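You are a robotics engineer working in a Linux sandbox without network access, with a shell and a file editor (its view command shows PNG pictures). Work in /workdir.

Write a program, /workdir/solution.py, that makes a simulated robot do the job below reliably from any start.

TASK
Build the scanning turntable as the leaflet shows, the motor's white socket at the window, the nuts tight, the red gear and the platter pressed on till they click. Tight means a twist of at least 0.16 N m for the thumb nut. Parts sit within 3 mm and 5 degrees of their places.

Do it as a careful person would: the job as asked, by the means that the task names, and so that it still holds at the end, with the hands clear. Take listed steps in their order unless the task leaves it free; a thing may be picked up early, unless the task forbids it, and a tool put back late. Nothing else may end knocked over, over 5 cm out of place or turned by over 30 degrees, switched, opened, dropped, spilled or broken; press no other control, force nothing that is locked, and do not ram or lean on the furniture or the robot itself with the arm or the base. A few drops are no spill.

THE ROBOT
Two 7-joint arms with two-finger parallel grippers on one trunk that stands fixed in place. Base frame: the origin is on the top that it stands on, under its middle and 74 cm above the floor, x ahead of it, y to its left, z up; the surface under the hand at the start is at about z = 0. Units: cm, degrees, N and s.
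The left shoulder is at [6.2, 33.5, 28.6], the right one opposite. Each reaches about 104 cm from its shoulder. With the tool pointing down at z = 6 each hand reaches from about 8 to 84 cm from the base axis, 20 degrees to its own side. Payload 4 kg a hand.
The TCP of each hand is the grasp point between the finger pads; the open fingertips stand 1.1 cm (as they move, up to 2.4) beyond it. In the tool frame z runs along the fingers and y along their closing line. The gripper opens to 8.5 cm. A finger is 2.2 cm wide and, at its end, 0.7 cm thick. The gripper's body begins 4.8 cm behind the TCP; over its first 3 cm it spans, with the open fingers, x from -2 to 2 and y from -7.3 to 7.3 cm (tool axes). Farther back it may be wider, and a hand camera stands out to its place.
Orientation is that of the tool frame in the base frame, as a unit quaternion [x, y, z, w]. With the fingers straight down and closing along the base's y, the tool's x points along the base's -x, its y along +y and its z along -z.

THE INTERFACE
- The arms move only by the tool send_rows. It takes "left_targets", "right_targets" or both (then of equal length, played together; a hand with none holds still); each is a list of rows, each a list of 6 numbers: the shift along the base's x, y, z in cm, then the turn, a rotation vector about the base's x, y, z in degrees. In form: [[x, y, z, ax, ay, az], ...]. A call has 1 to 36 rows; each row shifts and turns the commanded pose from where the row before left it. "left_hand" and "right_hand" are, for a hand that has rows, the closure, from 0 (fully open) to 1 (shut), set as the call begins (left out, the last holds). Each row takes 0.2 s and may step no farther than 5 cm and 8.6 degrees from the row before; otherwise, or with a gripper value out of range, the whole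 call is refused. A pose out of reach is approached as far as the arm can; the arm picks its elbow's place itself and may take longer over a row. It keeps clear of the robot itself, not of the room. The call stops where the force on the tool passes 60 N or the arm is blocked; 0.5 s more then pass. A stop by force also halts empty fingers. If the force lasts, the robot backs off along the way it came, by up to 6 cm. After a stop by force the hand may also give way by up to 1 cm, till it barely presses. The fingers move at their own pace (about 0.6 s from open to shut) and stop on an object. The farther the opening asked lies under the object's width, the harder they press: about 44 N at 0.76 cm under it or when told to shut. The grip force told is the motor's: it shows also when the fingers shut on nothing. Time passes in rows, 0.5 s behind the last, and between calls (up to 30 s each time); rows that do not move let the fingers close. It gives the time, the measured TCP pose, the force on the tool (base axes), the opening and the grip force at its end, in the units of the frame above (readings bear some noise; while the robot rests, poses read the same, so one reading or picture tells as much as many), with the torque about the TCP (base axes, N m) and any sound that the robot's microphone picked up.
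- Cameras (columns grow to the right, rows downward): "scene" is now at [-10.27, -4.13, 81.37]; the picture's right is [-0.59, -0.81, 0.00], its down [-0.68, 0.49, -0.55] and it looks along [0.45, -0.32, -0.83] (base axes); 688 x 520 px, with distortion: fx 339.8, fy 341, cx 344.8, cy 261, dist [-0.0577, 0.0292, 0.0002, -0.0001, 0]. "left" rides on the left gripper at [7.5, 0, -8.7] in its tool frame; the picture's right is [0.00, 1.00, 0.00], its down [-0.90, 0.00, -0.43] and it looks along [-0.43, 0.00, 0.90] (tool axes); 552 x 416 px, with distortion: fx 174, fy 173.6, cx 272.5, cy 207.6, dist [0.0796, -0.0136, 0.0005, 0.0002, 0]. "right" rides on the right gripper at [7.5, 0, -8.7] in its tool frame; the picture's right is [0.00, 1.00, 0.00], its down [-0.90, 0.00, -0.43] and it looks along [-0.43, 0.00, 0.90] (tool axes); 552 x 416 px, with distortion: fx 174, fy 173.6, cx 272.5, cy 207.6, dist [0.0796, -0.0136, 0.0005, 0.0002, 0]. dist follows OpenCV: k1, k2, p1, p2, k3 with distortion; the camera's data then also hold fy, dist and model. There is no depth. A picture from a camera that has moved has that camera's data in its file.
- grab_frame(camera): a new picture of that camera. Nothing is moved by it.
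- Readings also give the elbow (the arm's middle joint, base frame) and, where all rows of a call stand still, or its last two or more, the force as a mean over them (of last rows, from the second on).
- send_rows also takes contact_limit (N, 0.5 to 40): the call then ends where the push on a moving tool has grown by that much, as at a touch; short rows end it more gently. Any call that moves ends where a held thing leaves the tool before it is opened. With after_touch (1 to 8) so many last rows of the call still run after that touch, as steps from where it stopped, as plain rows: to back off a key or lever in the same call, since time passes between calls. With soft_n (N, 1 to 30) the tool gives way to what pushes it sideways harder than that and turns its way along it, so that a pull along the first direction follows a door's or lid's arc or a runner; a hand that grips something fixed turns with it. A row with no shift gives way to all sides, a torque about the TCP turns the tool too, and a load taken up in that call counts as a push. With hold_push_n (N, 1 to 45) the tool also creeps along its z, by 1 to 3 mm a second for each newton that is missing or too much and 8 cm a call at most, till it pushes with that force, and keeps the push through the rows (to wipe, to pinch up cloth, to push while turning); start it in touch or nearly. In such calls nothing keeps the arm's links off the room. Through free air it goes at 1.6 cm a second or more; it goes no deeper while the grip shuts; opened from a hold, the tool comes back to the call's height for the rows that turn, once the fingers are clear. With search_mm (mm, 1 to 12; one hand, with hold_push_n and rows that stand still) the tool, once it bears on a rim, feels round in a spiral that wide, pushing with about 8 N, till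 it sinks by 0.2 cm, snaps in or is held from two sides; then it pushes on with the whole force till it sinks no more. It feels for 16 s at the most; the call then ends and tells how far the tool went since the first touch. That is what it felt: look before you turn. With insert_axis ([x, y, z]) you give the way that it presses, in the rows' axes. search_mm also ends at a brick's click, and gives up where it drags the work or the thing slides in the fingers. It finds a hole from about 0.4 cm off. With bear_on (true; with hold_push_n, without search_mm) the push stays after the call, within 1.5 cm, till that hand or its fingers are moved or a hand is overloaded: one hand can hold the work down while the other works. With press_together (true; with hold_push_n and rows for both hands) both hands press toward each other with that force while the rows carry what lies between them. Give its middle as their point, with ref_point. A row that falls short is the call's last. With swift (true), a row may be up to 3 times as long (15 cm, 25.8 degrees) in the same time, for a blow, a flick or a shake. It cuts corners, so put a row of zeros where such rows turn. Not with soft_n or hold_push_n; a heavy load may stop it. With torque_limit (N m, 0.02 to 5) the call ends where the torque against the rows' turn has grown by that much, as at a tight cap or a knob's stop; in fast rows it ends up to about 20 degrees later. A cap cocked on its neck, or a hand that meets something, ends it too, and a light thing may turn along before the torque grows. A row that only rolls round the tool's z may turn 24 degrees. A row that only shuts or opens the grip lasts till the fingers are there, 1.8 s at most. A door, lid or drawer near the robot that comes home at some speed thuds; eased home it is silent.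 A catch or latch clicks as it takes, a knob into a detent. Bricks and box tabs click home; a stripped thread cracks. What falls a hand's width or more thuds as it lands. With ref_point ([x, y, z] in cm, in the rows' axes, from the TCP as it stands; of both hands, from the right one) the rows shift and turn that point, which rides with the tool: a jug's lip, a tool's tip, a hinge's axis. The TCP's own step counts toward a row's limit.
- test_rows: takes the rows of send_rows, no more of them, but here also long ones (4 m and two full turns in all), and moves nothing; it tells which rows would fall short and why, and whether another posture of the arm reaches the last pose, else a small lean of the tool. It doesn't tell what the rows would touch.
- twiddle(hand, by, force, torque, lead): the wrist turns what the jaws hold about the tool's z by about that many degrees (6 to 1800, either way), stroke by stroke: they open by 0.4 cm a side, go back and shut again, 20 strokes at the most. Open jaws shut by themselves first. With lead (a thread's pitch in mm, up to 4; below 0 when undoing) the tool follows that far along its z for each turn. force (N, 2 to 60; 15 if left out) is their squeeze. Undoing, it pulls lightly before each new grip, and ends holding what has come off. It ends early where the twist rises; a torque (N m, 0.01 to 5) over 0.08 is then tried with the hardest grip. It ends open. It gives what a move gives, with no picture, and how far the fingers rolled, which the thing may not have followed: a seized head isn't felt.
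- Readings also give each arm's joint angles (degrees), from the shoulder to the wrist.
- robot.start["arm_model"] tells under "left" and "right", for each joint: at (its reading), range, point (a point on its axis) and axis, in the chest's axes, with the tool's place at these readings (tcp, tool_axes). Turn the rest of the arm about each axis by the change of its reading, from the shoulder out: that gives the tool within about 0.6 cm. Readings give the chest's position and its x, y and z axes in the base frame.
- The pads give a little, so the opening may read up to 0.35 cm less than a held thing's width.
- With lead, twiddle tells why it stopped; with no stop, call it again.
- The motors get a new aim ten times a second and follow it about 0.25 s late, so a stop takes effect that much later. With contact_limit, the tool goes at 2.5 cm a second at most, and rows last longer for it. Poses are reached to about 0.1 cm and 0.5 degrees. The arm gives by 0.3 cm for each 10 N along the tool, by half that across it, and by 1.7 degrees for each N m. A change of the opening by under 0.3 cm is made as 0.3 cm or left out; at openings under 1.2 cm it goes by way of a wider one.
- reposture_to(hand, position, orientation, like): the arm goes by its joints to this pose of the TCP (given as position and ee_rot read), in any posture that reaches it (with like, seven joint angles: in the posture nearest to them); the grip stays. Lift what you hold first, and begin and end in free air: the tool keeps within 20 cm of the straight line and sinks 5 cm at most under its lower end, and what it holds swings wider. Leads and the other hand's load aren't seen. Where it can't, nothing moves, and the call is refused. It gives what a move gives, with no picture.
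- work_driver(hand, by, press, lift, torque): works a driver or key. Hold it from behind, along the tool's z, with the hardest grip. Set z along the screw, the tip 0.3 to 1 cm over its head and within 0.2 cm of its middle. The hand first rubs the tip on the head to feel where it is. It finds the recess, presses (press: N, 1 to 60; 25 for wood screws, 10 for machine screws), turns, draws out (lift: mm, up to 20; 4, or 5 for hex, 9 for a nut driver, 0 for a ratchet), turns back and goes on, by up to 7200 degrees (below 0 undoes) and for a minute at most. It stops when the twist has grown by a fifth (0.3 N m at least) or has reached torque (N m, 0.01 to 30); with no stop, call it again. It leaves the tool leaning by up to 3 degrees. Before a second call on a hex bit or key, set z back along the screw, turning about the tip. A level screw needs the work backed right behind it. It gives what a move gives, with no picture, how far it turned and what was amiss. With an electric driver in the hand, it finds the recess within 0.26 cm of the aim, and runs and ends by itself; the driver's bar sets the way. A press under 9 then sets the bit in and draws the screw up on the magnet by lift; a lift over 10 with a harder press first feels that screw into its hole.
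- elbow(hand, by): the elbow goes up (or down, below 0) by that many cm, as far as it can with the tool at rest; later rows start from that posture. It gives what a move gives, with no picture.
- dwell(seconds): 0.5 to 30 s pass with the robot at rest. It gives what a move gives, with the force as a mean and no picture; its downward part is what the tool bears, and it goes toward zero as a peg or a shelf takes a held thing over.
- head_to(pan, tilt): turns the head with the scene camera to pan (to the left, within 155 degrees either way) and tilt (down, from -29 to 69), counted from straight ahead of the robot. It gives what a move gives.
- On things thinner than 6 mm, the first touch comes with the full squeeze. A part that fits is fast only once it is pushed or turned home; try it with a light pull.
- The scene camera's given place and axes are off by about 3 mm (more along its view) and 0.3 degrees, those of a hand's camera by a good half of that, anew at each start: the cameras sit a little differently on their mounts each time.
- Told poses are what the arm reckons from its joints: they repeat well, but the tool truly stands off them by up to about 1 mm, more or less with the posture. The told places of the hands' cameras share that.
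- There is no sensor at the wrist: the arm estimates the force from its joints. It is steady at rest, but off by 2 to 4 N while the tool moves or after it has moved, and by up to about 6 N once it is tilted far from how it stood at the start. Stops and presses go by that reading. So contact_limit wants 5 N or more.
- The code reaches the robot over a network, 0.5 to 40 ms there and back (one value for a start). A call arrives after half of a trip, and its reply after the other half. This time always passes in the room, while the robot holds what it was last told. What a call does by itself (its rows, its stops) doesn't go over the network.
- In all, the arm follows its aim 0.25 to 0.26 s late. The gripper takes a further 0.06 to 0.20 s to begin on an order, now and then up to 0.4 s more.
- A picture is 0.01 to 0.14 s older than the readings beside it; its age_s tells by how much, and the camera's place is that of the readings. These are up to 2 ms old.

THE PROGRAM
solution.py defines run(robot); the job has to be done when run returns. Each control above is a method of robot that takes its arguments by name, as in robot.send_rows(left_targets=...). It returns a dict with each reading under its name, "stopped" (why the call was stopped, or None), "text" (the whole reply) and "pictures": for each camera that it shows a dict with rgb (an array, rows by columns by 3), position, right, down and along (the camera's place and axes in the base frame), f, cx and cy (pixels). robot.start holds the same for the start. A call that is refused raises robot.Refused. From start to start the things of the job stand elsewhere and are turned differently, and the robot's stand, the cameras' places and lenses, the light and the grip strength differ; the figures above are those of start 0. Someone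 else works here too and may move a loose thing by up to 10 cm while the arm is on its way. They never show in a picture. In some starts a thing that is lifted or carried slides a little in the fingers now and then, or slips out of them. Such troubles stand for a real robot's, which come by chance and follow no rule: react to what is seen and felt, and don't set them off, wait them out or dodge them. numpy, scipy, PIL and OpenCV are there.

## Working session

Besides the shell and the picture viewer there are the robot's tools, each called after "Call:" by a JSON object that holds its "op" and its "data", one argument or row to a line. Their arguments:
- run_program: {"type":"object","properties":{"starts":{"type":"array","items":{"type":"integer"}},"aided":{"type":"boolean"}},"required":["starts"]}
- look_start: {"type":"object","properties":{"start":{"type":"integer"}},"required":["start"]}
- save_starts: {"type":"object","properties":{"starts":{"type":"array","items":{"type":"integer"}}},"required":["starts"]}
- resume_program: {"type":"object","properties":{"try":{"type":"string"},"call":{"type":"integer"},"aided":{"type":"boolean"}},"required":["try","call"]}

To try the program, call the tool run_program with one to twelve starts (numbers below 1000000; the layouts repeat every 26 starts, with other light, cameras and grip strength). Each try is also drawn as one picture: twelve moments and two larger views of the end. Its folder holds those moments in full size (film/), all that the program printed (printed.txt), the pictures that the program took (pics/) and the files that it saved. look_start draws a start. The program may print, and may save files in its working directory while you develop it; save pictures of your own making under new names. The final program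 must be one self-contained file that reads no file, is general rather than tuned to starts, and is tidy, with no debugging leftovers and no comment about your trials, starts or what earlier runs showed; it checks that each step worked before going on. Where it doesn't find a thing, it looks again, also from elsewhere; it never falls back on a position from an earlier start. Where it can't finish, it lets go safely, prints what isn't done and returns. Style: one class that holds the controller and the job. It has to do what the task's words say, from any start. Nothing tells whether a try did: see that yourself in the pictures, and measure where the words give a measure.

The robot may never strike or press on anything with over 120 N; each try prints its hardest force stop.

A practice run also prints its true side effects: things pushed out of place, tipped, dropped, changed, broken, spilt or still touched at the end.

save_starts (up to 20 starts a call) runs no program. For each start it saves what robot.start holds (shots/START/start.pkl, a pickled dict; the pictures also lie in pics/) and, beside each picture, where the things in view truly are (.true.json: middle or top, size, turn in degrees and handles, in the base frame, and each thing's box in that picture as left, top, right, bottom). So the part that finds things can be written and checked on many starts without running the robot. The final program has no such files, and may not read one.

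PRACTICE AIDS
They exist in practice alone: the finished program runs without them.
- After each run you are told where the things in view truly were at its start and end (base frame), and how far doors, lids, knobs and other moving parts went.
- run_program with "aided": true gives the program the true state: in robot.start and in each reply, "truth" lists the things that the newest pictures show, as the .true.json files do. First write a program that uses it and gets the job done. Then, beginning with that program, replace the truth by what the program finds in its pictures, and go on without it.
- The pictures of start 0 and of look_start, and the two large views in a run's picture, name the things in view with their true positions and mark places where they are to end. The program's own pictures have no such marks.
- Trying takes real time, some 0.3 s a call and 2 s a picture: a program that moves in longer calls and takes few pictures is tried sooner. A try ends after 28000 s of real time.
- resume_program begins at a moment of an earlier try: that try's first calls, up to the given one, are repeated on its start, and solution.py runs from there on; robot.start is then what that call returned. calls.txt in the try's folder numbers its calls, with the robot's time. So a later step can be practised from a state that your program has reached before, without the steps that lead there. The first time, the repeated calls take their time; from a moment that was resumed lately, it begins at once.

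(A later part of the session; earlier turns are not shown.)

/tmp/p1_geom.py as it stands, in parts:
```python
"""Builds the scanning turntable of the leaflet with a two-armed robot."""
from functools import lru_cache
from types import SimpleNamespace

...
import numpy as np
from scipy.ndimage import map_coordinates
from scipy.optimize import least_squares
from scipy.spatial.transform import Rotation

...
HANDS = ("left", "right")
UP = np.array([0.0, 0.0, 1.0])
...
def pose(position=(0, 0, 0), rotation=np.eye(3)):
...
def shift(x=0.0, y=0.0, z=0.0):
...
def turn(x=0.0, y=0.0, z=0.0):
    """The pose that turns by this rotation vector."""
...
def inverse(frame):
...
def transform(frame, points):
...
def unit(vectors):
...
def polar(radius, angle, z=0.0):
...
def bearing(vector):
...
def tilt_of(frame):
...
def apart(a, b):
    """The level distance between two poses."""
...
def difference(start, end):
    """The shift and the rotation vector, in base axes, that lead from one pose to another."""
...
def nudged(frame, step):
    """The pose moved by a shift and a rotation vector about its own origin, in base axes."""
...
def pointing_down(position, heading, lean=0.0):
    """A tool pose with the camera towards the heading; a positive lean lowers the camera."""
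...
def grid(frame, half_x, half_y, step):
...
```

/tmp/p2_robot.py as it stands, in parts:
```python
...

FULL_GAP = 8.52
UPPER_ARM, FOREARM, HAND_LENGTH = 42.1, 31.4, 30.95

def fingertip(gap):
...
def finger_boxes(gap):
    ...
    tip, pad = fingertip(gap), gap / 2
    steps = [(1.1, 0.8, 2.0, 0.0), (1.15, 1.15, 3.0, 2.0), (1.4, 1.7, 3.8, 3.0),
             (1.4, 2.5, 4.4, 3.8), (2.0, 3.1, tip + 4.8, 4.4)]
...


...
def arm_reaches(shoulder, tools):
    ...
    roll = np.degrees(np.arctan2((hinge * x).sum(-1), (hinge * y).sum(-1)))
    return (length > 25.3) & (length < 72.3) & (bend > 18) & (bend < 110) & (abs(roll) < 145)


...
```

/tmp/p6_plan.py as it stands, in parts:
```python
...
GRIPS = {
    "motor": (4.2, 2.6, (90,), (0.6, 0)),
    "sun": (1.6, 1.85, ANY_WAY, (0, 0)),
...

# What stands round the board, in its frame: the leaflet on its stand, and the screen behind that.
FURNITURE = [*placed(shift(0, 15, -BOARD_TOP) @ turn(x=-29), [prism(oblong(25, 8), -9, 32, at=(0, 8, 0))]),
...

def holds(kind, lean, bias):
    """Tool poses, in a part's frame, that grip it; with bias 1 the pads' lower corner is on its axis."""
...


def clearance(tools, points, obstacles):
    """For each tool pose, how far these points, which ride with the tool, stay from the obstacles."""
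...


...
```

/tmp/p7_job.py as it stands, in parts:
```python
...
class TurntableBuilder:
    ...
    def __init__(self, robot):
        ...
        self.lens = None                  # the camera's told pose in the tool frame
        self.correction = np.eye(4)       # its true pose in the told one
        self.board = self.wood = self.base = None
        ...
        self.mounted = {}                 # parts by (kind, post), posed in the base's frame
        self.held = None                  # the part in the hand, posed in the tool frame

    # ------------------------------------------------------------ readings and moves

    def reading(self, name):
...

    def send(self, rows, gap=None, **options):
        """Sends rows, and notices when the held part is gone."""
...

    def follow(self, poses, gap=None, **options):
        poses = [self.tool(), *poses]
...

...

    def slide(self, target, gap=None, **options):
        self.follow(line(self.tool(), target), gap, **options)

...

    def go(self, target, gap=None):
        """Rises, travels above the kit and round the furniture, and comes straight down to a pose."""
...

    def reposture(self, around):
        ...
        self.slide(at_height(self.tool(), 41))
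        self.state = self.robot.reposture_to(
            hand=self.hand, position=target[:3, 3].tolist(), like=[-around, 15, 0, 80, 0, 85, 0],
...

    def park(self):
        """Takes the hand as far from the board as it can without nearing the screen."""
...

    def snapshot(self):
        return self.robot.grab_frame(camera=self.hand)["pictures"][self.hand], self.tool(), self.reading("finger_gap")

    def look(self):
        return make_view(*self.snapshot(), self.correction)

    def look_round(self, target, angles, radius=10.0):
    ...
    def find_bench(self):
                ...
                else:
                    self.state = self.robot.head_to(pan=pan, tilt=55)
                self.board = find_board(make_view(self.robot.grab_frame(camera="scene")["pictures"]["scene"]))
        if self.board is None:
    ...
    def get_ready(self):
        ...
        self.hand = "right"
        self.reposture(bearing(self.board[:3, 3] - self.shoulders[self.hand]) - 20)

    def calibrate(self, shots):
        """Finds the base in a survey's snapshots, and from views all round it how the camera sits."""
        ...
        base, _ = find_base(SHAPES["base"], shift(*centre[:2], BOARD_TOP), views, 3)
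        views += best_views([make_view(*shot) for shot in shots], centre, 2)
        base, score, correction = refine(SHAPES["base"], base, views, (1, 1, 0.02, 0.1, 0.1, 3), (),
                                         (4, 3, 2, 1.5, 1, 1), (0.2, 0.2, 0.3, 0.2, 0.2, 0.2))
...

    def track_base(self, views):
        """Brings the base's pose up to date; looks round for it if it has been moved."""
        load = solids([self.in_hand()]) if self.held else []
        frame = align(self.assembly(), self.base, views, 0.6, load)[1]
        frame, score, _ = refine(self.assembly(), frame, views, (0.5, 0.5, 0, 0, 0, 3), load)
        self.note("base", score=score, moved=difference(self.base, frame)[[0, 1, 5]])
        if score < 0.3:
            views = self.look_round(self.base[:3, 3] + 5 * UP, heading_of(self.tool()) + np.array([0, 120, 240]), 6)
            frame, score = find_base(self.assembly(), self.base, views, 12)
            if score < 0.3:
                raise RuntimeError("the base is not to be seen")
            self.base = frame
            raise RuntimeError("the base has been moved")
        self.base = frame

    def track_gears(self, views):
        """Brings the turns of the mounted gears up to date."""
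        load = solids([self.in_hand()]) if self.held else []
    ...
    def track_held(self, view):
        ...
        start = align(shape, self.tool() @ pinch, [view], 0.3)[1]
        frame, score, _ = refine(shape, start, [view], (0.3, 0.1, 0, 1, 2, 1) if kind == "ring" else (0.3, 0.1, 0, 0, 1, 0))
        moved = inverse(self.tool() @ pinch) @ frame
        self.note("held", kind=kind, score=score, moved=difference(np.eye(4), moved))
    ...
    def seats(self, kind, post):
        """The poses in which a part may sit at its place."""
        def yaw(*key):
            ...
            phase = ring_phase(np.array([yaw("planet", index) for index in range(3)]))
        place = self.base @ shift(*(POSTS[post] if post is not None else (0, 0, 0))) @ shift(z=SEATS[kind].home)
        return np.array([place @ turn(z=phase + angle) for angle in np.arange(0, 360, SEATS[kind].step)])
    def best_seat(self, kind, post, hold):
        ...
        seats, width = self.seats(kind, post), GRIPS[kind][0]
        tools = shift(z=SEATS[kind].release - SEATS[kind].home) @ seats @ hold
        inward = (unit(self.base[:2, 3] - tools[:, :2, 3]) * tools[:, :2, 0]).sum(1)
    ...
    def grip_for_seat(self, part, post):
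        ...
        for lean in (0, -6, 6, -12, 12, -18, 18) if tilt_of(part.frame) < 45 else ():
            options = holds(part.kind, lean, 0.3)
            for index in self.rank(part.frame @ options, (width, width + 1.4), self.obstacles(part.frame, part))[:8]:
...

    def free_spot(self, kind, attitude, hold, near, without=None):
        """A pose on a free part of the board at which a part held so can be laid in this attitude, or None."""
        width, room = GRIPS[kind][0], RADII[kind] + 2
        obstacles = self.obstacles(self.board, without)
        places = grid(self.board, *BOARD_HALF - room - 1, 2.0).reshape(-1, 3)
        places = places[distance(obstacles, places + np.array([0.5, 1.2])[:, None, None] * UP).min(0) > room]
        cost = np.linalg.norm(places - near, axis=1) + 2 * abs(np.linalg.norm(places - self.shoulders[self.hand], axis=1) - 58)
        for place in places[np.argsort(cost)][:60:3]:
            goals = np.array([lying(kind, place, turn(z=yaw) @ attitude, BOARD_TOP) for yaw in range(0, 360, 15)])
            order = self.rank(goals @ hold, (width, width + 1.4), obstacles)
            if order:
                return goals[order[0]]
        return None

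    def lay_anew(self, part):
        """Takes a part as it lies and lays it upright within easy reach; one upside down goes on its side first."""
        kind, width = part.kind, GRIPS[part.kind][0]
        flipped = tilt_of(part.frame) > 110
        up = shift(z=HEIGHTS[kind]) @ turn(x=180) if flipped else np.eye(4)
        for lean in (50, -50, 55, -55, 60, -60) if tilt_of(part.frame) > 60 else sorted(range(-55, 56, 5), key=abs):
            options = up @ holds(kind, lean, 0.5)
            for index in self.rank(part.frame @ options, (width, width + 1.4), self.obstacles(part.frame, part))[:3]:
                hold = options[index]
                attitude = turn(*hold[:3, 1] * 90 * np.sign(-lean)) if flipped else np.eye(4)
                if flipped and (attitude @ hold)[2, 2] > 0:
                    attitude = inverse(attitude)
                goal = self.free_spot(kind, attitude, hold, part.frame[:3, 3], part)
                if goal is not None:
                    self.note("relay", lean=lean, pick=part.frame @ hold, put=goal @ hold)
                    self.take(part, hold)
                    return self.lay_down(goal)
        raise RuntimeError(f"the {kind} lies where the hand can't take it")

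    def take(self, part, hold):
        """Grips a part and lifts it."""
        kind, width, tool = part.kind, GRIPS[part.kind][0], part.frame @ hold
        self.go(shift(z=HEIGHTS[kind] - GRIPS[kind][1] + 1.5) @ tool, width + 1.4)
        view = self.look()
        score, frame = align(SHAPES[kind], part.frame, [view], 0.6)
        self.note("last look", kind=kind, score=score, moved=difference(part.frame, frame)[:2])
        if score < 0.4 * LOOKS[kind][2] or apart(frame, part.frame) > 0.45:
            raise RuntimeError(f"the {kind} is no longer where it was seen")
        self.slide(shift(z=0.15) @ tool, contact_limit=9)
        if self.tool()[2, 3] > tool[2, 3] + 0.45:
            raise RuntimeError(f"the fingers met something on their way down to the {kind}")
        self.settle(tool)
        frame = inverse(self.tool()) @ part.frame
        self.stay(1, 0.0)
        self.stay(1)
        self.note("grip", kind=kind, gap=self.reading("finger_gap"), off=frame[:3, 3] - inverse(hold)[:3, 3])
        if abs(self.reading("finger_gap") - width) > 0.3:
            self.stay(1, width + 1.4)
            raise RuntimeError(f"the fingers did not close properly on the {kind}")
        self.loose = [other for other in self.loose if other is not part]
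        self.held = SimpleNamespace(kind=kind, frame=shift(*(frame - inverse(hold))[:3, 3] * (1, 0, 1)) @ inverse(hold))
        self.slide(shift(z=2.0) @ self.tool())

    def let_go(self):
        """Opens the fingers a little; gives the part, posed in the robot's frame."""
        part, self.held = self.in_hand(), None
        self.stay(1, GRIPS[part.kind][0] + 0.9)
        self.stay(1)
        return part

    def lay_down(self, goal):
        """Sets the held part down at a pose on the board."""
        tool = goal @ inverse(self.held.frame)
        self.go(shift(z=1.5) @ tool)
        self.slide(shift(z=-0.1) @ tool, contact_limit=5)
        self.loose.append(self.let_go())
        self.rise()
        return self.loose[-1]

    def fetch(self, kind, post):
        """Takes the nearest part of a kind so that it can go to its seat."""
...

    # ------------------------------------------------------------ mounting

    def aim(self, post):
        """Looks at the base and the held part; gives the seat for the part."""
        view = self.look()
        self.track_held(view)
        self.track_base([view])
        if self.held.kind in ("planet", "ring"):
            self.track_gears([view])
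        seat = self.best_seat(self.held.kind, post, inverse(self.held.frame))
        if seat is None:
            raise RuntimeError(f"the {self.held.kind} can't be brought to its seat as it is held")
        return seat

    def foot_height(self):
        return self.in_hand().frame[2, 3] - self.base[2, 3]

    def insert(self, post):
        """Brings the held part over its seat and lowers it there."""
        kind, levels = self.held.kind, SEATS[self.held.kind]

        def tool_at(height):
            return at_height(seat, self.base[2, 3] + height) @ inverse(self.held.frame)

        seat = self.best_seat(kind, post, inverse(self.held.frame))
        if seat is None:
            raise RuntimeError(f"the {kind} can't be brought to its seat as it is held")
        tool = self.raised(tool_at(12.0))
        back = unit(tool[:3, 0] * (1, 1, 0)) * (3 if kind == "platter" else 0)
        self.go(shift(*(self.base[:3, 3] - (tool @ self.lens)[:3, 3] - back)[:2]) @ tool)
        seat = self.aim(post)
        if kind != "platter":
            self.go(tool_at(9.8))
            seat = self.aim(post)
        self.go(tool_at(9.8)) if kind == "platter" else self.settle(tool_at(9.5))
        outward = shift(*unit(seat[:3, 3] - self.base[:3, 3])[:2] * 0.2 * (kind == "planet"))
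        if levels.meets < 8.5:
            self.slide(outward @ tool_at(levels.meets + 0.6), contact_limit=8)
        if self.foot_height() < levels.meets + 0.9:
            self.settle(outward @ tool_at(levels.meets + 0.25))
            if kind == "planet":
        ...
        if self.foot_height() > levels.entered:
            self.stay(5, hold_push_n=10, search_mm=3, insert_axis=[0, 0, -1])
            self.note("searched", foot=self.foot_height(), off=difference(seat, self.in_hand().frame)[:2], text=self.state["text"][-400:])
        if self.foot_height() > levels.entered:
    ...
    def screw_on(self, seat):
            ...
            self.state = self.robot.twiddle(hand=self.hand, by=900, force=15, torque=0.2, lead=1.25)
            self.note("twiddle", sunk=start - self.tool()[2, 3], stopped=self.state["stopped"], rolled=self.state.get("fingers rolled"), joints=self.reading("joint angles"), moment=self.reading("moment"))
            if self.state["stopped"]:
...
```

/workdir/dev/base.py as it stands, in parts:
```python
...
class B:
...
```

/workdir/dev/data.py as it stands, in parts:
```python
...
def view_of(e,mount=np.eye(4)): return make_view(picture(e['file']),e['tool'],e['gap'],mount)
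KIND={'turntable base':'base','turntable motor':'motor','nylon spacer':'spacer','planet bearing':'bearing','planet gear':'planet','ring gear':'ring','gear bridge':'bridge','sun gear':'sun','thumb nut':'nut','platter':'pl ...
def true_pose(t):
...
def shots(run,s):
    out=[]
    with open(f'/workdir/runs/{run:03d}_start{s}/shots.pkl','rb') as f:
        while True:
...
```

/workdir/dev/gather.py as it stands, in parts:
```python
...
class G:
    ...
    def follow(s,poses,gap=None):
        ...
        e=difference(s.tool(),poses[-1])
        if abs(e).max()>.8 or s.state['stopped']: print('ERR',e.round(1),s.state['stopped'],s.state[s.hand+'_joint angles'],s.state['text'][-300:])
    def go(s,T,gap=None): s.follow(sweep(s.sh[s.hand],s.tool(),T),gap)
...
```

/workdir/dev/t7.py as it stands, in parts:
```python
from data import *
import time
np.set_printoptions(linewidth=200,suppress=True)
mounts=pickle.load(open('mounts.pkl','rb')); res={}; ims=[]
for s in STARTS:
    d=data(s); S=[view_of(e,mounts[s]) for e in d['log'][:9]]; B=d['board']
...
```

```bash
cd /workdir/dev; cp -r /workdir/dev/p[0-9]_*.py /tmp/ 2>/dev/null; ls -la p[0-9]_*.py; sed -n 1,40p exp.py | cut -c1-220; grep -h "twiddle\|rolled" ../runs/01[0-3]_start0/printed.txt | cut -c1-600 | tail -8
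```

```text
-rw-r--r-- 1 agent agent  3977 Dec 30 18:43 p1_geom.py
-rw-r--r-- 1 agent agent  5996 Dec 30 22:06 p2_robot.py
-rw-r--r-- 1 agent agent  6234 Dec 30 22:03 p3_shapes.py
-rw-r--r-- 1 agent agent  5271 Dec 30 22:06 p4_see.py
-rw-r--r-- 1 agent agent 11267 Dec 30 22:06 p5_find.py
-rw-r--r-- 1 agent agent  3120 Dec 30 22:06 p6_plan.py
-rw-r--r-- 1 agent agent 31698 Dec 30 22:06 p7_job.py
import sys; sys.path.insert(0,'/workdir/dev')
from base import *; from kin import *
from p1_geom import pointing_down
def ext(g): return 2.4-(5.7-np.sqrt(5.7**2-((g-1.27)/2)**2))+.12
Z=[[0]*6]
class X(B):
    h='right'
    def RR(s,hd,lean=0): return pointing_down([0,0,0],hd,lean)[:3,:3]
    def mv(s,p,R=None,**k):
        if R is None: R=s.R
        s.R=R
        rows=s.rows('right',p,R,k.pop('step',4.5),8.)
        for i in range(0,len(rows),36): s.last=s.r.send_rows(right_targets=rows[i:i+36],**k)
        return s.last
    def p(s): return s.pose('right')[0]
    def say(s,t=''):
        L=s.last; extra=[l for l in L['text'].split('\n') if not l.startswith(('time','left_','right_','chest','head','right joints','stopped in','heard'))]
        print(t,L['time'],L['right_position'],'F',L['right_contact_force'],'M',L['right_moment'],'gap',L['right_finger_gap'],L['right_finger_force'],(L['stopped'] or '').replace('(right hand)','').replace('the force on t
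    def settle(s,p,R=None):
        for i in range(4):
            s.mv(p,R); e=s.p()-p
            if np.linalg.norm(e[:2])<.04: break
        print('  settle',i,e.round(2))
    def grip(s,gap):
        s.last=s.r.send_rows(right_targets=Z,right_hand=float(np.clip(1-gap/8.52,0,1)))
    def over(s,xy,hd,z=16,lean=0):
        c=s.p(); 
        if c[2]<z-.3: s.mv([c[0],c[1],z],s.pose('right')[1])
        R0=s.pose('right')[1]; h0=np.degrees(np.arctan2(R0[1,0],R0[0,0]))
        if abs(hd-h0)>170: s.mv([(c[0]+xy[0])/2,(c[1]+xy[1])/2,z],s.RR((h0+hd)/2))
        s.mv([*xy,z],s.RR(hd,lean))
    def pick(s,xy,hd,tipz,w,pre=None,lean=0,lift=16):
        s.over(xy,hd,lean=lean); s.grip(pre or w+1.5); z=tipz+ext(w)
        s.mv([*xy,z+3]); s.shot('right'); s.settle(np.array([*xy,z])); s.say('at'); s.grip(0); s.say('gripped'); s.shot('right')
        s.mv([*xy,lift]); s.say('lifted'); s.shot('right'); return z
    def down(s,xy,z,lim=8,step=.25):
        s.mv([*xy,z],step=step,contact_limit=lim); s.say('down')
    def view(s,xy,hd,z=14,back=6):
        R=s.RR(hd); s.over(np.array(xy)-R[:2,0]*back,hd); s.mv([*s.p()[:2],z]); s.shot('right')
    def truth(s,*names):
tw 625.1 [46.84, -12.88, 11.88] F [0.1, -0.2, 0.1] M [0.11, 0.05, -0.03] gap 3.6 0.1 the twist at the wrist rose to the torque asked for ['fingers rolled: 852.0', 'strokes: 7', 'stopped: the twist at the wrist rose to the torque asked for'] {'fingers rolled': 852.0, 'strokes': 7}
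tw 636.5 [46.81, -12.87, 11.86] F [1.0, -0.3, 0.4] M [0.06, 0.25, 0.01] gap 3.68 0.0 the twist at the wrist rose to the torque asked for ['fingers rolled: 0.0', 'strokes: 2', 'stopped: the twist at the wrist rose to the torque asked for'] {'fingers rolled': 0.0, 'strokes': 2}
tw 0.2 648.4 [46.79, -12.9, 11.84] F [0.7, 0.3, 0.4] M [-0.02, 0.11, -0.15] gap 3.6 0.0 the twist at the wrist rose to the torque asked for ['fingers rolled: 0.0', 'strokes: 2', 'stopped: the twist at the wrist rose to the torque asked for'] {'fingers rolled': 0.0, 'strokes': 2}
tw 0.2 659.4 [46.87, -12.88, 11.85] F [1.4, 0.5, -1.0] M [0.05, 0.18, 0.0] gap 3.6 0.1 the twist at the wrist rose to the torque asked for ['fingers rolled: 0.0', 'strokes: 2', 'stopped: the twist at the wrist rose to the torque asked for'] {'fingers rolled': 0.0, 'strokes': 2}
tw 0.25 670.6 [46.88, -12.9, 11.87] F [1.9, 0.2, -0.2] M [0.05, 0.38, -0.14] gap 3.6 0.1 the twist at the wrist rose to the torque asked for ['fingers rolled: 1.0', 'strokes: 2', 'stopped: the twist at the wrist rose to the torque asked for'] {'fingers rolled': 1.0, 'strokes': 2}
tw 0.3 681.7 [46.91, -12.92, 11.87] F [0.9, 1.2, -0.4] M [-0.11, 0.35, -0.07] gap 3.6 0.1 the twist at the wrist rose to the torque asked for ['fingers rolled: 1.0', 'strokes: 2', 'stopped: the twist at the wrist rose to the torque asked for'] {'fingers rolled': 1.0, 'strokes': 2}
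tw 0.4 693.0 [47.04, -12.91, 11.86] F [-0.4, 0.4, -0.9] M [0.03, 0.03, -0.06] gap 3.6 0.0 the twist at the wrist rose to the torque asked for ['fingers rolled: 1.0', 'strokes: 2', 'stopped: the twist at the wrist rose to the torque asked for'] {'fingers rolled': 1.0, 'strokes': 2}
tw 0.6 709.6 [46.89, -13.21, 11.86] F [1.3, 0.8, -0.2] M [0.01, 0.24, 0.04] gap 3.6 0.1  ['fingers rolled: 90.0', 'strokes: 2'] {'fingers rolled': 90.0, 'strokes': 2}
```

```bash
cd /workdir/dev; python3 - <<'E'
import re
def sub(path,old,new,cnt=1):
    s=open(path).read(); assert s.count(old)>=1,(path,old); open(path,'w').write(s.replace(old,new,cnt))
sub('p1_geom.py','from functools import lru_cache\n','import time\nfrom functools import lru_cache\nfrom itertools import product\n')
sub('p1_geom.py','from scipy.ndimage import map_coordinates\nfrom scipy.optimize import least_squares\n','')
sub('p2_robot.py','(bend > 18)','(bend > 9)')
sub('p6_plan.py','"motor": (4.2, 2.6, (90,), (0.6, 0))','"motor": (4.2, 2.7, (90,), (0.9, 0))')
s=open('p6_plan.py').read()
a=s.index('def holds'); b=s.index('def clearance')
s=s[:a]+'''def holds(kind, lean, slide, sink=0.0):
    """Tool poses, in a part's frame, that grip it: with a lean, slid along the pads, and lower than usual."""
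    width, tips, angles, pinch = GRIPS[kind]
    lift = shift(x=slide, z=tips - sink + PAD_HALF * abs(np.sin(np.radians(lean))))
    return np.array([turn(z=angle) @ shift(*pinch) @ turn(z=flip) @ lift @ pointing_down((0, 0, 0), 0, lean)
                     @ shift(z=-fingertip(width)) for angle in angles for flip in (0, 180)])


def awkward_holds(kind):
    """The values for holds() at which the pads still lie well on a part, the best first."""
    ways = []
    for lean, slide, sink in product(range(-60, 61, 6), (0, -0.35, 0.35, -0.7, 0.7), (0, 0.1, 0.4, 0.7)):
        slope = np.tan(np.radians(max(abs(lean), 0.1)))
        from_corner = PAD_HALF * np.cos(np.radians(lean)) + slide * np.copysign(1, lean)
        bite = HEIGHTS[kind] - max(GRIPS[kind][1] - sink + max(from_corner * slope, -from_corner / slope), 0)
        if bite > 0.25:
            ways.append((abs(lean) / 50 + 0.3 * abs(slide) + 2 * sink - min(bite, 0.8), lean, slide, sink))
    return [way[1:] for way in sorted(ways)]


'''+s[b:]
open('p6_plan.py','w').write(s)
sub('p2_robot.py','FULL_GAP = 8.52\n','FULL_GAP, PAD_HALF = 8.52, 1.1\n')
sub('p2_robot.py','steps = [(1.1, 0.8','steps = [(PAD_HALF, 0.8')

s=open('p7_job.py').read()
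def cut(s,start,end,new):
    a=s.index(start); b=s.index(end,a); return s[:a]+new+s[b:]
s=s.replace('''        self.held = None                  # the part in the hand, posed in the tool frame
''','''        self.held = None                  # the part in the hand, posed in the tool frame
        self.seat = None                  # where the part was last taken to, in the base's frame
        self.clicked = False              # whether it has been heard to click home
''')
s=cut(s,'    def send(self','    def follow','''    def call(self, control, **arguments):
        """Works one of the robot's controls. Notices a click, and the loss of the held part."""
        reply = getattr(self.robot, control)(**arguments)
        self.state = {**self.state, **reply}
        self.clicked |= any(sound in str(reply.get("heard")) for sound in ("snap", "click"))
        if self.held and (self.reading("finger_gap") < 0.6 * GRIPS[self.held.kind][0]
                          or "left the tool" in str(reply.get("stopped"))):
            kind, self.held = self.held.kind, None
            raise RuntimeError(f"the {kind} slipped out of the fingers")
        return reply

    def send(self, rows, gap=None, **options):
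        if gap is not None:
            options[f"{self.hand}_hand"] = float(1 - gap / FULL_GAP)
        for first in range(0, len(rows), 36):
            options[f"{self.hand}_targets"] = np.array(rows[first:first + 36]).tolist()
            if self.call("send_rows", **options)["stopped"]:
                break

''')
s=s.replace('''    def slide(self, target''','''    def set_gap(self, gap):
        self.stay(1, gap)
        self.stay(1)

    def slide(self, target''')
s=cut(s,'    def go(self','    def park','''    def travel(self, target, gap):
        """Goes above the kit and round the furniture, and comes straight down to a pose. Tells if it got there."""
        start, shoulder = self.tool(), self.shoulders[self.hand]
        for extra in range(0, 31, 5):
            lifted, over = self.raised(start, extra), self.raised(target, extra)
            way = sweep(shoulder, lifted, over)
            if clearance(way, self.carried_points(), self.room).min() > 0:
                break
        else:
            raise RuntimeError("there is no free way")
        self.follow((line(start, lifted) + [lifted] if extra else []) + way, gap)
        if self.is_at(over) and over[2, 3] > target[2, 3] + 0.1:
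            self.slide(target)
        return self.is_at(target)

    def is_at(self, target):
        error = difference(self.tool(), target)
        return abs(error[:3]).max() < 1 and abs(error[3:]).max() < 4

    def swing(self):
        """How far the elbow has swung aside."""
        return abs(self.reading("joint angles")[2])

    def go(self, target, gap=None):
        """Takes the tool to a pose; changes the arm's posture where that is in the way."""
        self.rise()
        if self.swing() > 50:
            self.call("elbow", hand=self.hand, by=20)
        if self.swing() > 100 or not self.travel(target, gap):
            self.reposture()
            if not self.travel(target, gap):
                raise RuntimeError("the arm falls short of its aim")

    def reposture(self, around=None):
        """Brings the arm, by its joints, to an easy posture high above the table."""
        if around is None:
            around = bearing(self.board[:3, 3] - self.shoulders[self.hand]) - 20
        target = at_height(pointing_down(self.shoulders[self.hand] + polar(40, around), around), 41)
        self.slide(at_height(self.tool(), 41))
        self.call("reposture_to", hand=self.hand, position=target[:3, 3].tolist(), like=[around, 15, 0, 80, 0, 85, 0],
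                  orientation=Rotation.from_matrix(target[:3, :3]).as_quat().tolist())

''')
s=cut(s,'    def snapshot','    def look(self','''    def snapshot(self):
        time.sleep(0.25)  # a picture is older than its readings, so the arm has to be at rest before
        picture = self.call("grab_frame", camera=self.hand)["pictures"][self.hand]
        return picture, self.tool(), self.reading("finger_gap")

''')
s=s.replace('self.state = self.robot.head_to(pan=pan, tilt=55)','self.call("head_to", pan=pan, tilt=55)')
s=s.replace('self.robot.grab_frame(camera="scene")','self.call("grab_frame", camera="scene")')
s=s.replace('        self.reposture(bearing(self.board[:3, 3] - self.shoulders[self.hand]) - 20)\n\n    def calibrate','        self.reposture()\n\n    def calibrate')
s=s.replace('''        views += best_views([make_view(*shot) for shot in shots], centre, 2)
''','''        views += best_views([make_view(*shot) for shot in shots], centre, 4)
''')
s=cut(s,'    def track_base','    def track_gears','''    def track_base(self, views):
        """Brings the base's pose up to date. Where it isn't at its place, looks round for it and tells so."""
        load = solids([self.in_hand()]) if self.held else []
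        frame = align(self.assembly(), self.base, views, 0.6, load)[1]
        frame, score, _ = refine(self.assembly(), frame, views, (0.5, 0.5, 0, 0, 0, 3), load)
        self.note("base", score=score, moved=difference(self.base, frame)[[0, 1, 5]])
        there = score > 0.3
        if not there:
            views = self.look_round(self.base[:3, 3] + 5 * UP, heading_of(self.tool()) + np.array([0, 120, 240]), 6)
            frame, score = find_base(self.assembly(), self.base, views, 12)
            self.note("base anew", score=score, moved=difference(self.base, frame)[[0, 1, 5]])
            if score < 0.3:
                raise RuntimeError("the base is not to be seen")
        self.base = frame
        return there

''')
s=s.replace('''        frame, score, _ = refine(shape, start, [view], (0.3, 0.1, 0, 1, 2, 1) if kind == "ring" else (0.3, 0.1, 0, 0, 1, 0))
''','''        slack = (0.3, 0.1, 0, kind == "ring", 1 + (kind == "ring"), kind in ("ring", "bridge"))
        frame, score, _ = refine(shape, start, [view], slack)
''')
s=s.replace('options = holds(part.kind, lean, 0.3)','options = holds(part.kind, lean, -0.02 * lean)')
s=cut(s,'    def free_spot','    def take','''    def free_spot(self, kind, attitude, hold, near, without=None):
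        """A pose on a free part of the board at which a part held so can be let go in this attitude, or None."""
        width, obstacles = GRIPS[kind][0], self.obstacles(self.board, without)
        lowest = transform(lying(kind, near, attitude, 0) @ hold, hand_points(width))[:, 2].min()
        if lowest < -0.6:
            return None
        places = grid(self.board, *BOARD_HALF - RADII[kind] - 1.5, 2.0).reshape(-1, 3)
        room = distance(obstacles, places + np.array([0.5, 1.2, 2.0])[:, None, None] * UP).min(0) - RADII[kind]
        cost = (0.1 * np.linalg.norm(places - near, axis=1) + 3 * np.maximum(4 - room, 0) + 99 * (room < 1)
                + 0.3 * abs(np.linalg.norm(places - self.shoulders[self.hand], axis=1) - 58))
        for place in places[np.argsort(cost)][:(cost < 99).sum()][:40:4]:
            goals = np.array([lying(kind, place, turn(z=yaw) @ attitude, BOARD_TOP + max(0.15 - lowest, 0))
                              for yaw in range(0, 360, 15)])
            order = self.rank(goals @ hold, (width, width + 0.9), obstacles)
            if order:
                return goals[order[0]]
        return None

    def lay_anew(self, part):
        """Takes a part as it lies and lays it upright within easy reach; one upside down goes on its side first."""
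        kind, width = part.kind, GRIPS[part.kind][0]
        flipped, obstacles = tilt_of(part.frame) > 120, self.obstacles(part.frame, part)
        up = shift(z=HEIGHTS[kind]) @ turn(x=180) if flipped else np.eye(4)
        for lean, slide, sink in awkward_holds(kind):
            options = up @ holds(kind, lean, slide, sink)
            for index in self.rank(part.frame @ options, (width, width + 1.4), obstacles)[:2]:
                hold = options[index]
                attitudes = [turn(*angle * hold[:3, 1]) for angle in ((90, -90) if flipped else (0,))]
                goal = self.free_spot(kind, min(attitudes, key=lambda way: (way @ hold)[2, 2]), hold,
                                      part.frame[:3, 3], part)
                if goal is not None:
                    self.note("relay", way=(lean, slide, sink), pick=part.frame @ hold, put=goal @ hold)
                    self.take(part, hold)
                    return self.lay_down(goal)
        raise RuntimeError(f"the {kind} lies where the hand can't take it")

''')
s=cut(s,'    def take(self','    def fetch','''    def take(self, part, hold):
        """Grips a part and lifts it."""
        kind, width, tool = part.kind, GRIPS[part.kind][0], part.frame @ hold
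        top = transform(part.frame, RIM_POINTS[kind])[:, 2].max()
        self.go(shift(z=top + 1.5 - transform(tool, hand_points(width))[:, 2].min()) @ tool, width + 1.4)
        score, frame = align(SHAPES[kind], part.frame, [self.look()], 0.6, self.obstacles(part.frame, part))
        self.note("last look", kind=kind, score=score, moved=difference(part.frame, frame)[:2])
        if score < 0.4 * LOOKS[kind][2] or apart(frame, part.frame) > 0.45:
            raise RuntimeError(f"the {kind} is no longer where it was seen")
        self.slide(shift(z=0.15) @ tool, contact_limit=9)
        if self.tool()[2, 3] > tool[2, 3] + 0.45:
            raise RuntimeError(f"the fingers met something on their way down to the {kind}")
        self.settle(tool)
        frame = inverse(self.tool()) @ part.frame
        self.set_gap(0.0)
        self.note("grip", kind=kind, gap=self.reading("finger_gap"), off=frame[:3, 3] - inverse(hold)[:3, 3])
        if abs(self.reading("finger_gap") - width) > 0.3:
            self.set_gap(width + 1.4)
            raise RuntimeError(f"the fingers did not close properly on the {kind}")
        self.loose = [other for other in self.loose if other is not part]
        self.held = SimpleNamespace(kind=kind, frame=shift(*(frame - inverse(hold))[:3, 3] * (1, 0, 1)) @ inverse(hold))
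        self.clicked = False

    def let_go(self):
        """Opens the fingers a little; gives the part, posed in the robot's frame."""
        part, self.held = self.in_hand(), None
        self.set_gap(GRIPS[part.kind][0] + 0.9)
        return part

    def lay_down(self, goal):
        """Sets the held part down at a pose on the board."""
        tool = goal @ inverse(self.held.frame)
        self.go(shift(z=5) @ tool)
        self.slide(shift(z=-0.05) @ tool, contact_limit=6)
        if self.tool()[2, 3] > tool[2, 3] + 0.6:
            raise RuntimeError(f"something is in the way of laying the {self.held.kind} down")
        self.loose.append(self.let_go())
        self.rise()
        return self.loose[-1]

    def put_away(self):
        """Lays the held part upright on a free spot."""
        goal = self.free_spot(self.held.kind, np.eye(4), inverse(self.held.frame), self.tool()[:3, 3])
        if goal is None:
            raise RuntimeError(f"there is no room to lay the {self.held.kind} down")
        self.lay_down(goal)

''')
a=s.index('    # ------------------------------------------------------------ mounting')
s=s[:a]+'''    # ------------------------------------------------------------ mounting

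    def tool_at(self, height):
        """The tool pose that has the held part over its seat, its foot at this height over the base's."""
        return self.base @ at_height(self.seat, height) @ inverse(self.held.frame)

    def foot_height(self):
        return self.in_hand().frame[2, 3] - self.base[2, 3]

    def aim(self, post):
        """Looks at the base and at the held part, and brings the seat up to date."""
        view = self.look()
        self.track_held(view)
        if not self.track_base([view]):
            raise RuntimeError("the base has been moved")
        if self.held.kind in ("planet", "ring"):
            self.track_gears([view])
        self.seat = max(self.seats(self.held.kind, post), key=lambda seat: seat[:3, 0] @ self.seat[:3, 0])

    def hover(self, post):
        """Brings the held part over its seat, by sight."""
        kind = self.held.kind
        self.seat = self.best_seat(kind, post, inverse(self.held.frame))
        if self.seat is None:
            raise RuntimeError(f"the {kind} can't be brought to its seat as it is held")
        tool = self.raised(self.tool_at(12.0))
        back = unit(tool[:3, 0] * (1, 1, 0)) * (3 if kind == "platter" else 0)
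        self.go(shift(*(self.base[:3, 3] - (tool @ self.lens)[:3, 3] - back)[:2]) @ tool)
        self.aim(post)
        self.go(self.tool_at(9.9))
        if kind != "platter":
            self.aim(post)
        self.settle(self.tool_at(9.6))

    def lower(self):
        """Lowers the held part onto its seat, feeling for the way in where it meets something."""
        kind, levels = self.held.kind, SEATS[self.held.kind]
        outward = shift(*unit(self.base[:3, :3] @ self.seat[:3, 3] * (1, 1, 0)) * 0.2 * (kind == "planet"))
        if levels.meets < 8.5:
            self.slide(outward @ self.tool_at(levels.meets + 0.6), contact_limit=8)
        if self.foot_height() < levels.meets + 0.95:
            self.settle(outward @ self.tool_at(levels.meets + 0.25))
            if kind == "planet":
                self.slide(outward @ self.tool_at(6.4), contact_limit=6)
                if self.foot_height() < 6.55:
                    self.settle(self.tool_at(6.35))
            self.slide(self.tool_at(levels.release - 0.1), contact_limit=7)
        self.note("lowered", kind=kind, foot=self.foot_height(), off=difference(self.base @ self.seat, self.in_hand().frame)[:2], force=self.reading("contact_force"))
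        if self.foot_height() > levels.entered:
            self.stay(5, hold_push_n=10, search_mm=3, insert_axis=[0, 0, -1])
            self.note("searched", foot=self.foot_height(), off=difference(self.base @ self.seat, self.in_hand().frame)[:2], text=self.state["stopped"])
        if self.foot_height() > levels.entered:
            raise RuntimeError(f"the {kind} did not go onto its seat")
        if kind == "bearing":
            self.slide(shift(z=levels.home - self.foot_height()) @ self.tool(), contact_limit=22)
            self.note("pushed", foot=self.foot_height(), force=self.reading("contact_force"))
        return self.let_go()

    def touch(self, kind, gap):
        """Sets the fingertips on a mounted part. Gives the tool's height at which the part is home."""
        top = transform(self.base @ self.seat, HEIGHTS[kind] * UP)
        tools = np.array([pointing_down(top + fingertip(gap) * UP, heading) for heading in range(0, 360, 15)])
        order = self.rank(shift(z=0.2) @ tools, (gap,), self.obstacles(self.base))
        if not order:
            raise RuntimeError(f"the fingers can't get at the {kind}")
        tool = tools[order[0]]
        self.go(self.raised(tool, 0.5), gap)
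        self.settle(self.raised(tool, 0.5))
        self.slide(shift(z=-0.4) @ tool, contact_limit=8)
        self.note("touch", kind=kind, high=self.tool()[2, 3] - tool[2, 3], force=self.reading("contact_force"))
        if not self.state["stopped"]:
            raise RuntimeError(f"the {kind} is not on its seat")
        return tool[2, 3]

    def press(self, kind):
        """Presses a part home, harder if need be: a bearing astride its post, the others till they click."""
        home = self.touch(kind, 1.2 if kind == "bearing" else 0.0)
        for force in (35, 45, 45, None):
            if force:
                self.stay(10, hold_push_n=force)
            else:
                self.send([(0, 0, -0.15, 0, 0, 0)] * 11)
            high = self.tool()[2, 3] - home
            self.note("press", high=high, clicked=self.clicked, force=self.reading("contact_force"))
            if high < 0.15 if kind == "bearing" else self.clicked:
                return self.slide(shift(z=2.0) @ self.tool())
        raise RuntimeError(f"the {kind} won't be pressed home")

    def tighten(self):
        """Grips the nut hard, bears down on it, and turns it slowly. Tells whether the twist rose as on a tight one."""
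        self.set_gap(0.0)
        rest, twist = self.reading("moment")[2], 0.0
        for _ in range(7):
            self.send([(0, 0, 0, 0, 0, -0.75)] * 4, hold_push_n=15)
            twist = self.reading("moment")[2] - rest
            self.note("tighten", twist=twist, rest=rest, z=self.tool()[2, 3], gap=self.reading("finger_gap"))
            if twist > TIGHT:
                break
        self.set_gap(GRIPS["nut"][0] + 0.9)
        return twist > TIGHT

    def screw_on(self, nut):
        """Runs the nut that stands on its post down, and tightens it."""
        width = GRIPS["nut"][0]
        home = (self.base @ self.seat)[:3, 3] + (0.55 + fingertip(width)) * UP
        tool = pointing_down(home + (nut.frame[2, 3] - (self.base @ self.seat)[2, 3]) * UP, heading_of(self.tool()))
        if apart(self.tool(), tool) > 0.6:
            self.go(tool, width + 0.9)
        self.settle(tool)
        for _ in range(6):
            stopped = self.call("twiddle", hand=self.hand, by=900, force=15, torque=0.2, lead=THREAD_PITCH)["stopped"]
            high = self.tool()[2, 3] - home[2]
            self.note("twiddle", high=high, off=(self.tool()[:3, 3] - home)[:2], stopped=stopped, rolled=self.state.get("fingers rolled"), joints=self.reading("joint angles"))
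            if stopped and high < 0.3 and self.tighten():
                return
            if high < -0.35:
                break
            self.call("elbow", hand=self.hand, by=20)
        raise RuntimeError("the nut won't come tight")

    def on_seat(self, kind):
        """The part that is seen on or over the seat, or None."""
        seat, levels = self.base @ self.seat, SEATS[kind]
        centre = centre_of(kind, seat)
        views = self.look_round(centre, bearing(self.base[:3, 3] - centre + 0.01) + np.array([-70, 70]), 5)
        others = placed(self.base, self.assembly())
        fits = [refine(SHAPES[kind], shift(z=lift) @ seat, views, (0.2, 0.2, 0.3, 4, 4, 2 * (kind in REPEATS)), others)
                for lift in np.arange(0, max(levels.meets - levels.home, 1) + 0.3, 0.5)]
        frame, score, _ = max(fits, key=lambda fit: fit[1])
        self.note("on seat", kind=kind, score=score / LOOKS[kind][2], off=difference(seat, frame))
        if kind in TEETH:
            frame = to_tooth(kind, frame, views, others)[0]
        return SimpleNamespace(kind=kind, frame=frame) if score > 0.6 * LOOKS[kind][2] else None

    def is_home(self, part):
        seat = self.base @ self.seat
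        return apart(part.frame, seat) < 0.3 and abs(part.frame[2, 3] - seat[2, 3]) < 0.35 and tilt_of(part.frame) < 5

    def recover(self, kind, post, attempt):
        """Takes stock after a trouble. Gives the part if it is on its seat and only has to be fastened."""
        self.rise()
        if self.held:
            if attempt % 2 == 0:
                self.put_away()
            return None
        part = self.on_seat(kind) if self.seat is not None else None
        if part is None:
            self.seat = None
            self.survey(wide=attempt > 2)
        elif self.is_home(part) or kind in FASTENED and apart(part.frame, self.base @ self.seat) < 0.3:
            return part
        else:
            hold = self.grip_for_seat(part, post)
            self.take(part, hold) if hold is not None else self.lay_anew(part)
        return None

    def mount(self, kind, post):
        """Mounts one part and checks it; takes stock and tries again where a step goes wrong."""
        self.seat = None
        for attempt in range(ATTEMPTS):
            try:
                part = self.recover(kind, post, attempt) if attempt else None
                if part is None:
                    if not self.held:
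                        self.fetch(kind, post)
                    self.hover(post)
                    part = self.lower()
                if kind == "nut":
                    self.screw_on(part)
                elif kind in FASTENED:
                    self.press(kind)
                part = self.on_seat(kind)
                if part is None or not self.is_home(part):
                    raise RuntimeError(f"the {kind} is not seen at its place")
                yaw = bearing((inverse(self.base) @ part.frame)[:3, 0]) - bearing(self.seat[:3, 0])
                self.mounted[kind, post] = SimpleNamespace(kind=kind, frame=self.seat @ turn(z=yaw))
                return
            except (RuntimeError, self.robot.Refused) as trouble:
                print(f"{kind}: {trouble}")
                self.note("TROUBLE", what=str(trouble))
        raise RuntimeError(f"the {kind} could not be mounted")

    def withdraw(self):
        """Lays down what is still held, and takes the hand away."""
        try:
            self.rise()
            if self.held:
                self.put_away()
            if self.board is not None:
                self.reposture()
        except (RuntimeError, self.robot.Refused) as trouble:
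            print(f"While withdrawing: {trouble}")

    def note(self, *args, **values):
        pass

    def run(self):
        steps = [(kind, post) for kind in SEATS for post in (range(3) if COUNTS[kind] == 3 else [None])]
        try:
            self.get_ready()
            self.survey()
            for kind, post in steps:
                self.mount(kind, post)
            print("The turntable is built.")
        except (RuntimeError, self.robot.Refused) as trouble:
            print(f"Stopped: {trouble}. Not mounted: {', '.join(step[0] for step in steps if step not in self.mounted)}.")
        self.withdraw()


def run(robot):
    TurntableBuilder(robot).run()
'''
s=s.replace('''        """The poses in which a part may sit at its place."""''','''        """The poses, in the base's frame, in which a part may sit at its place."""''')
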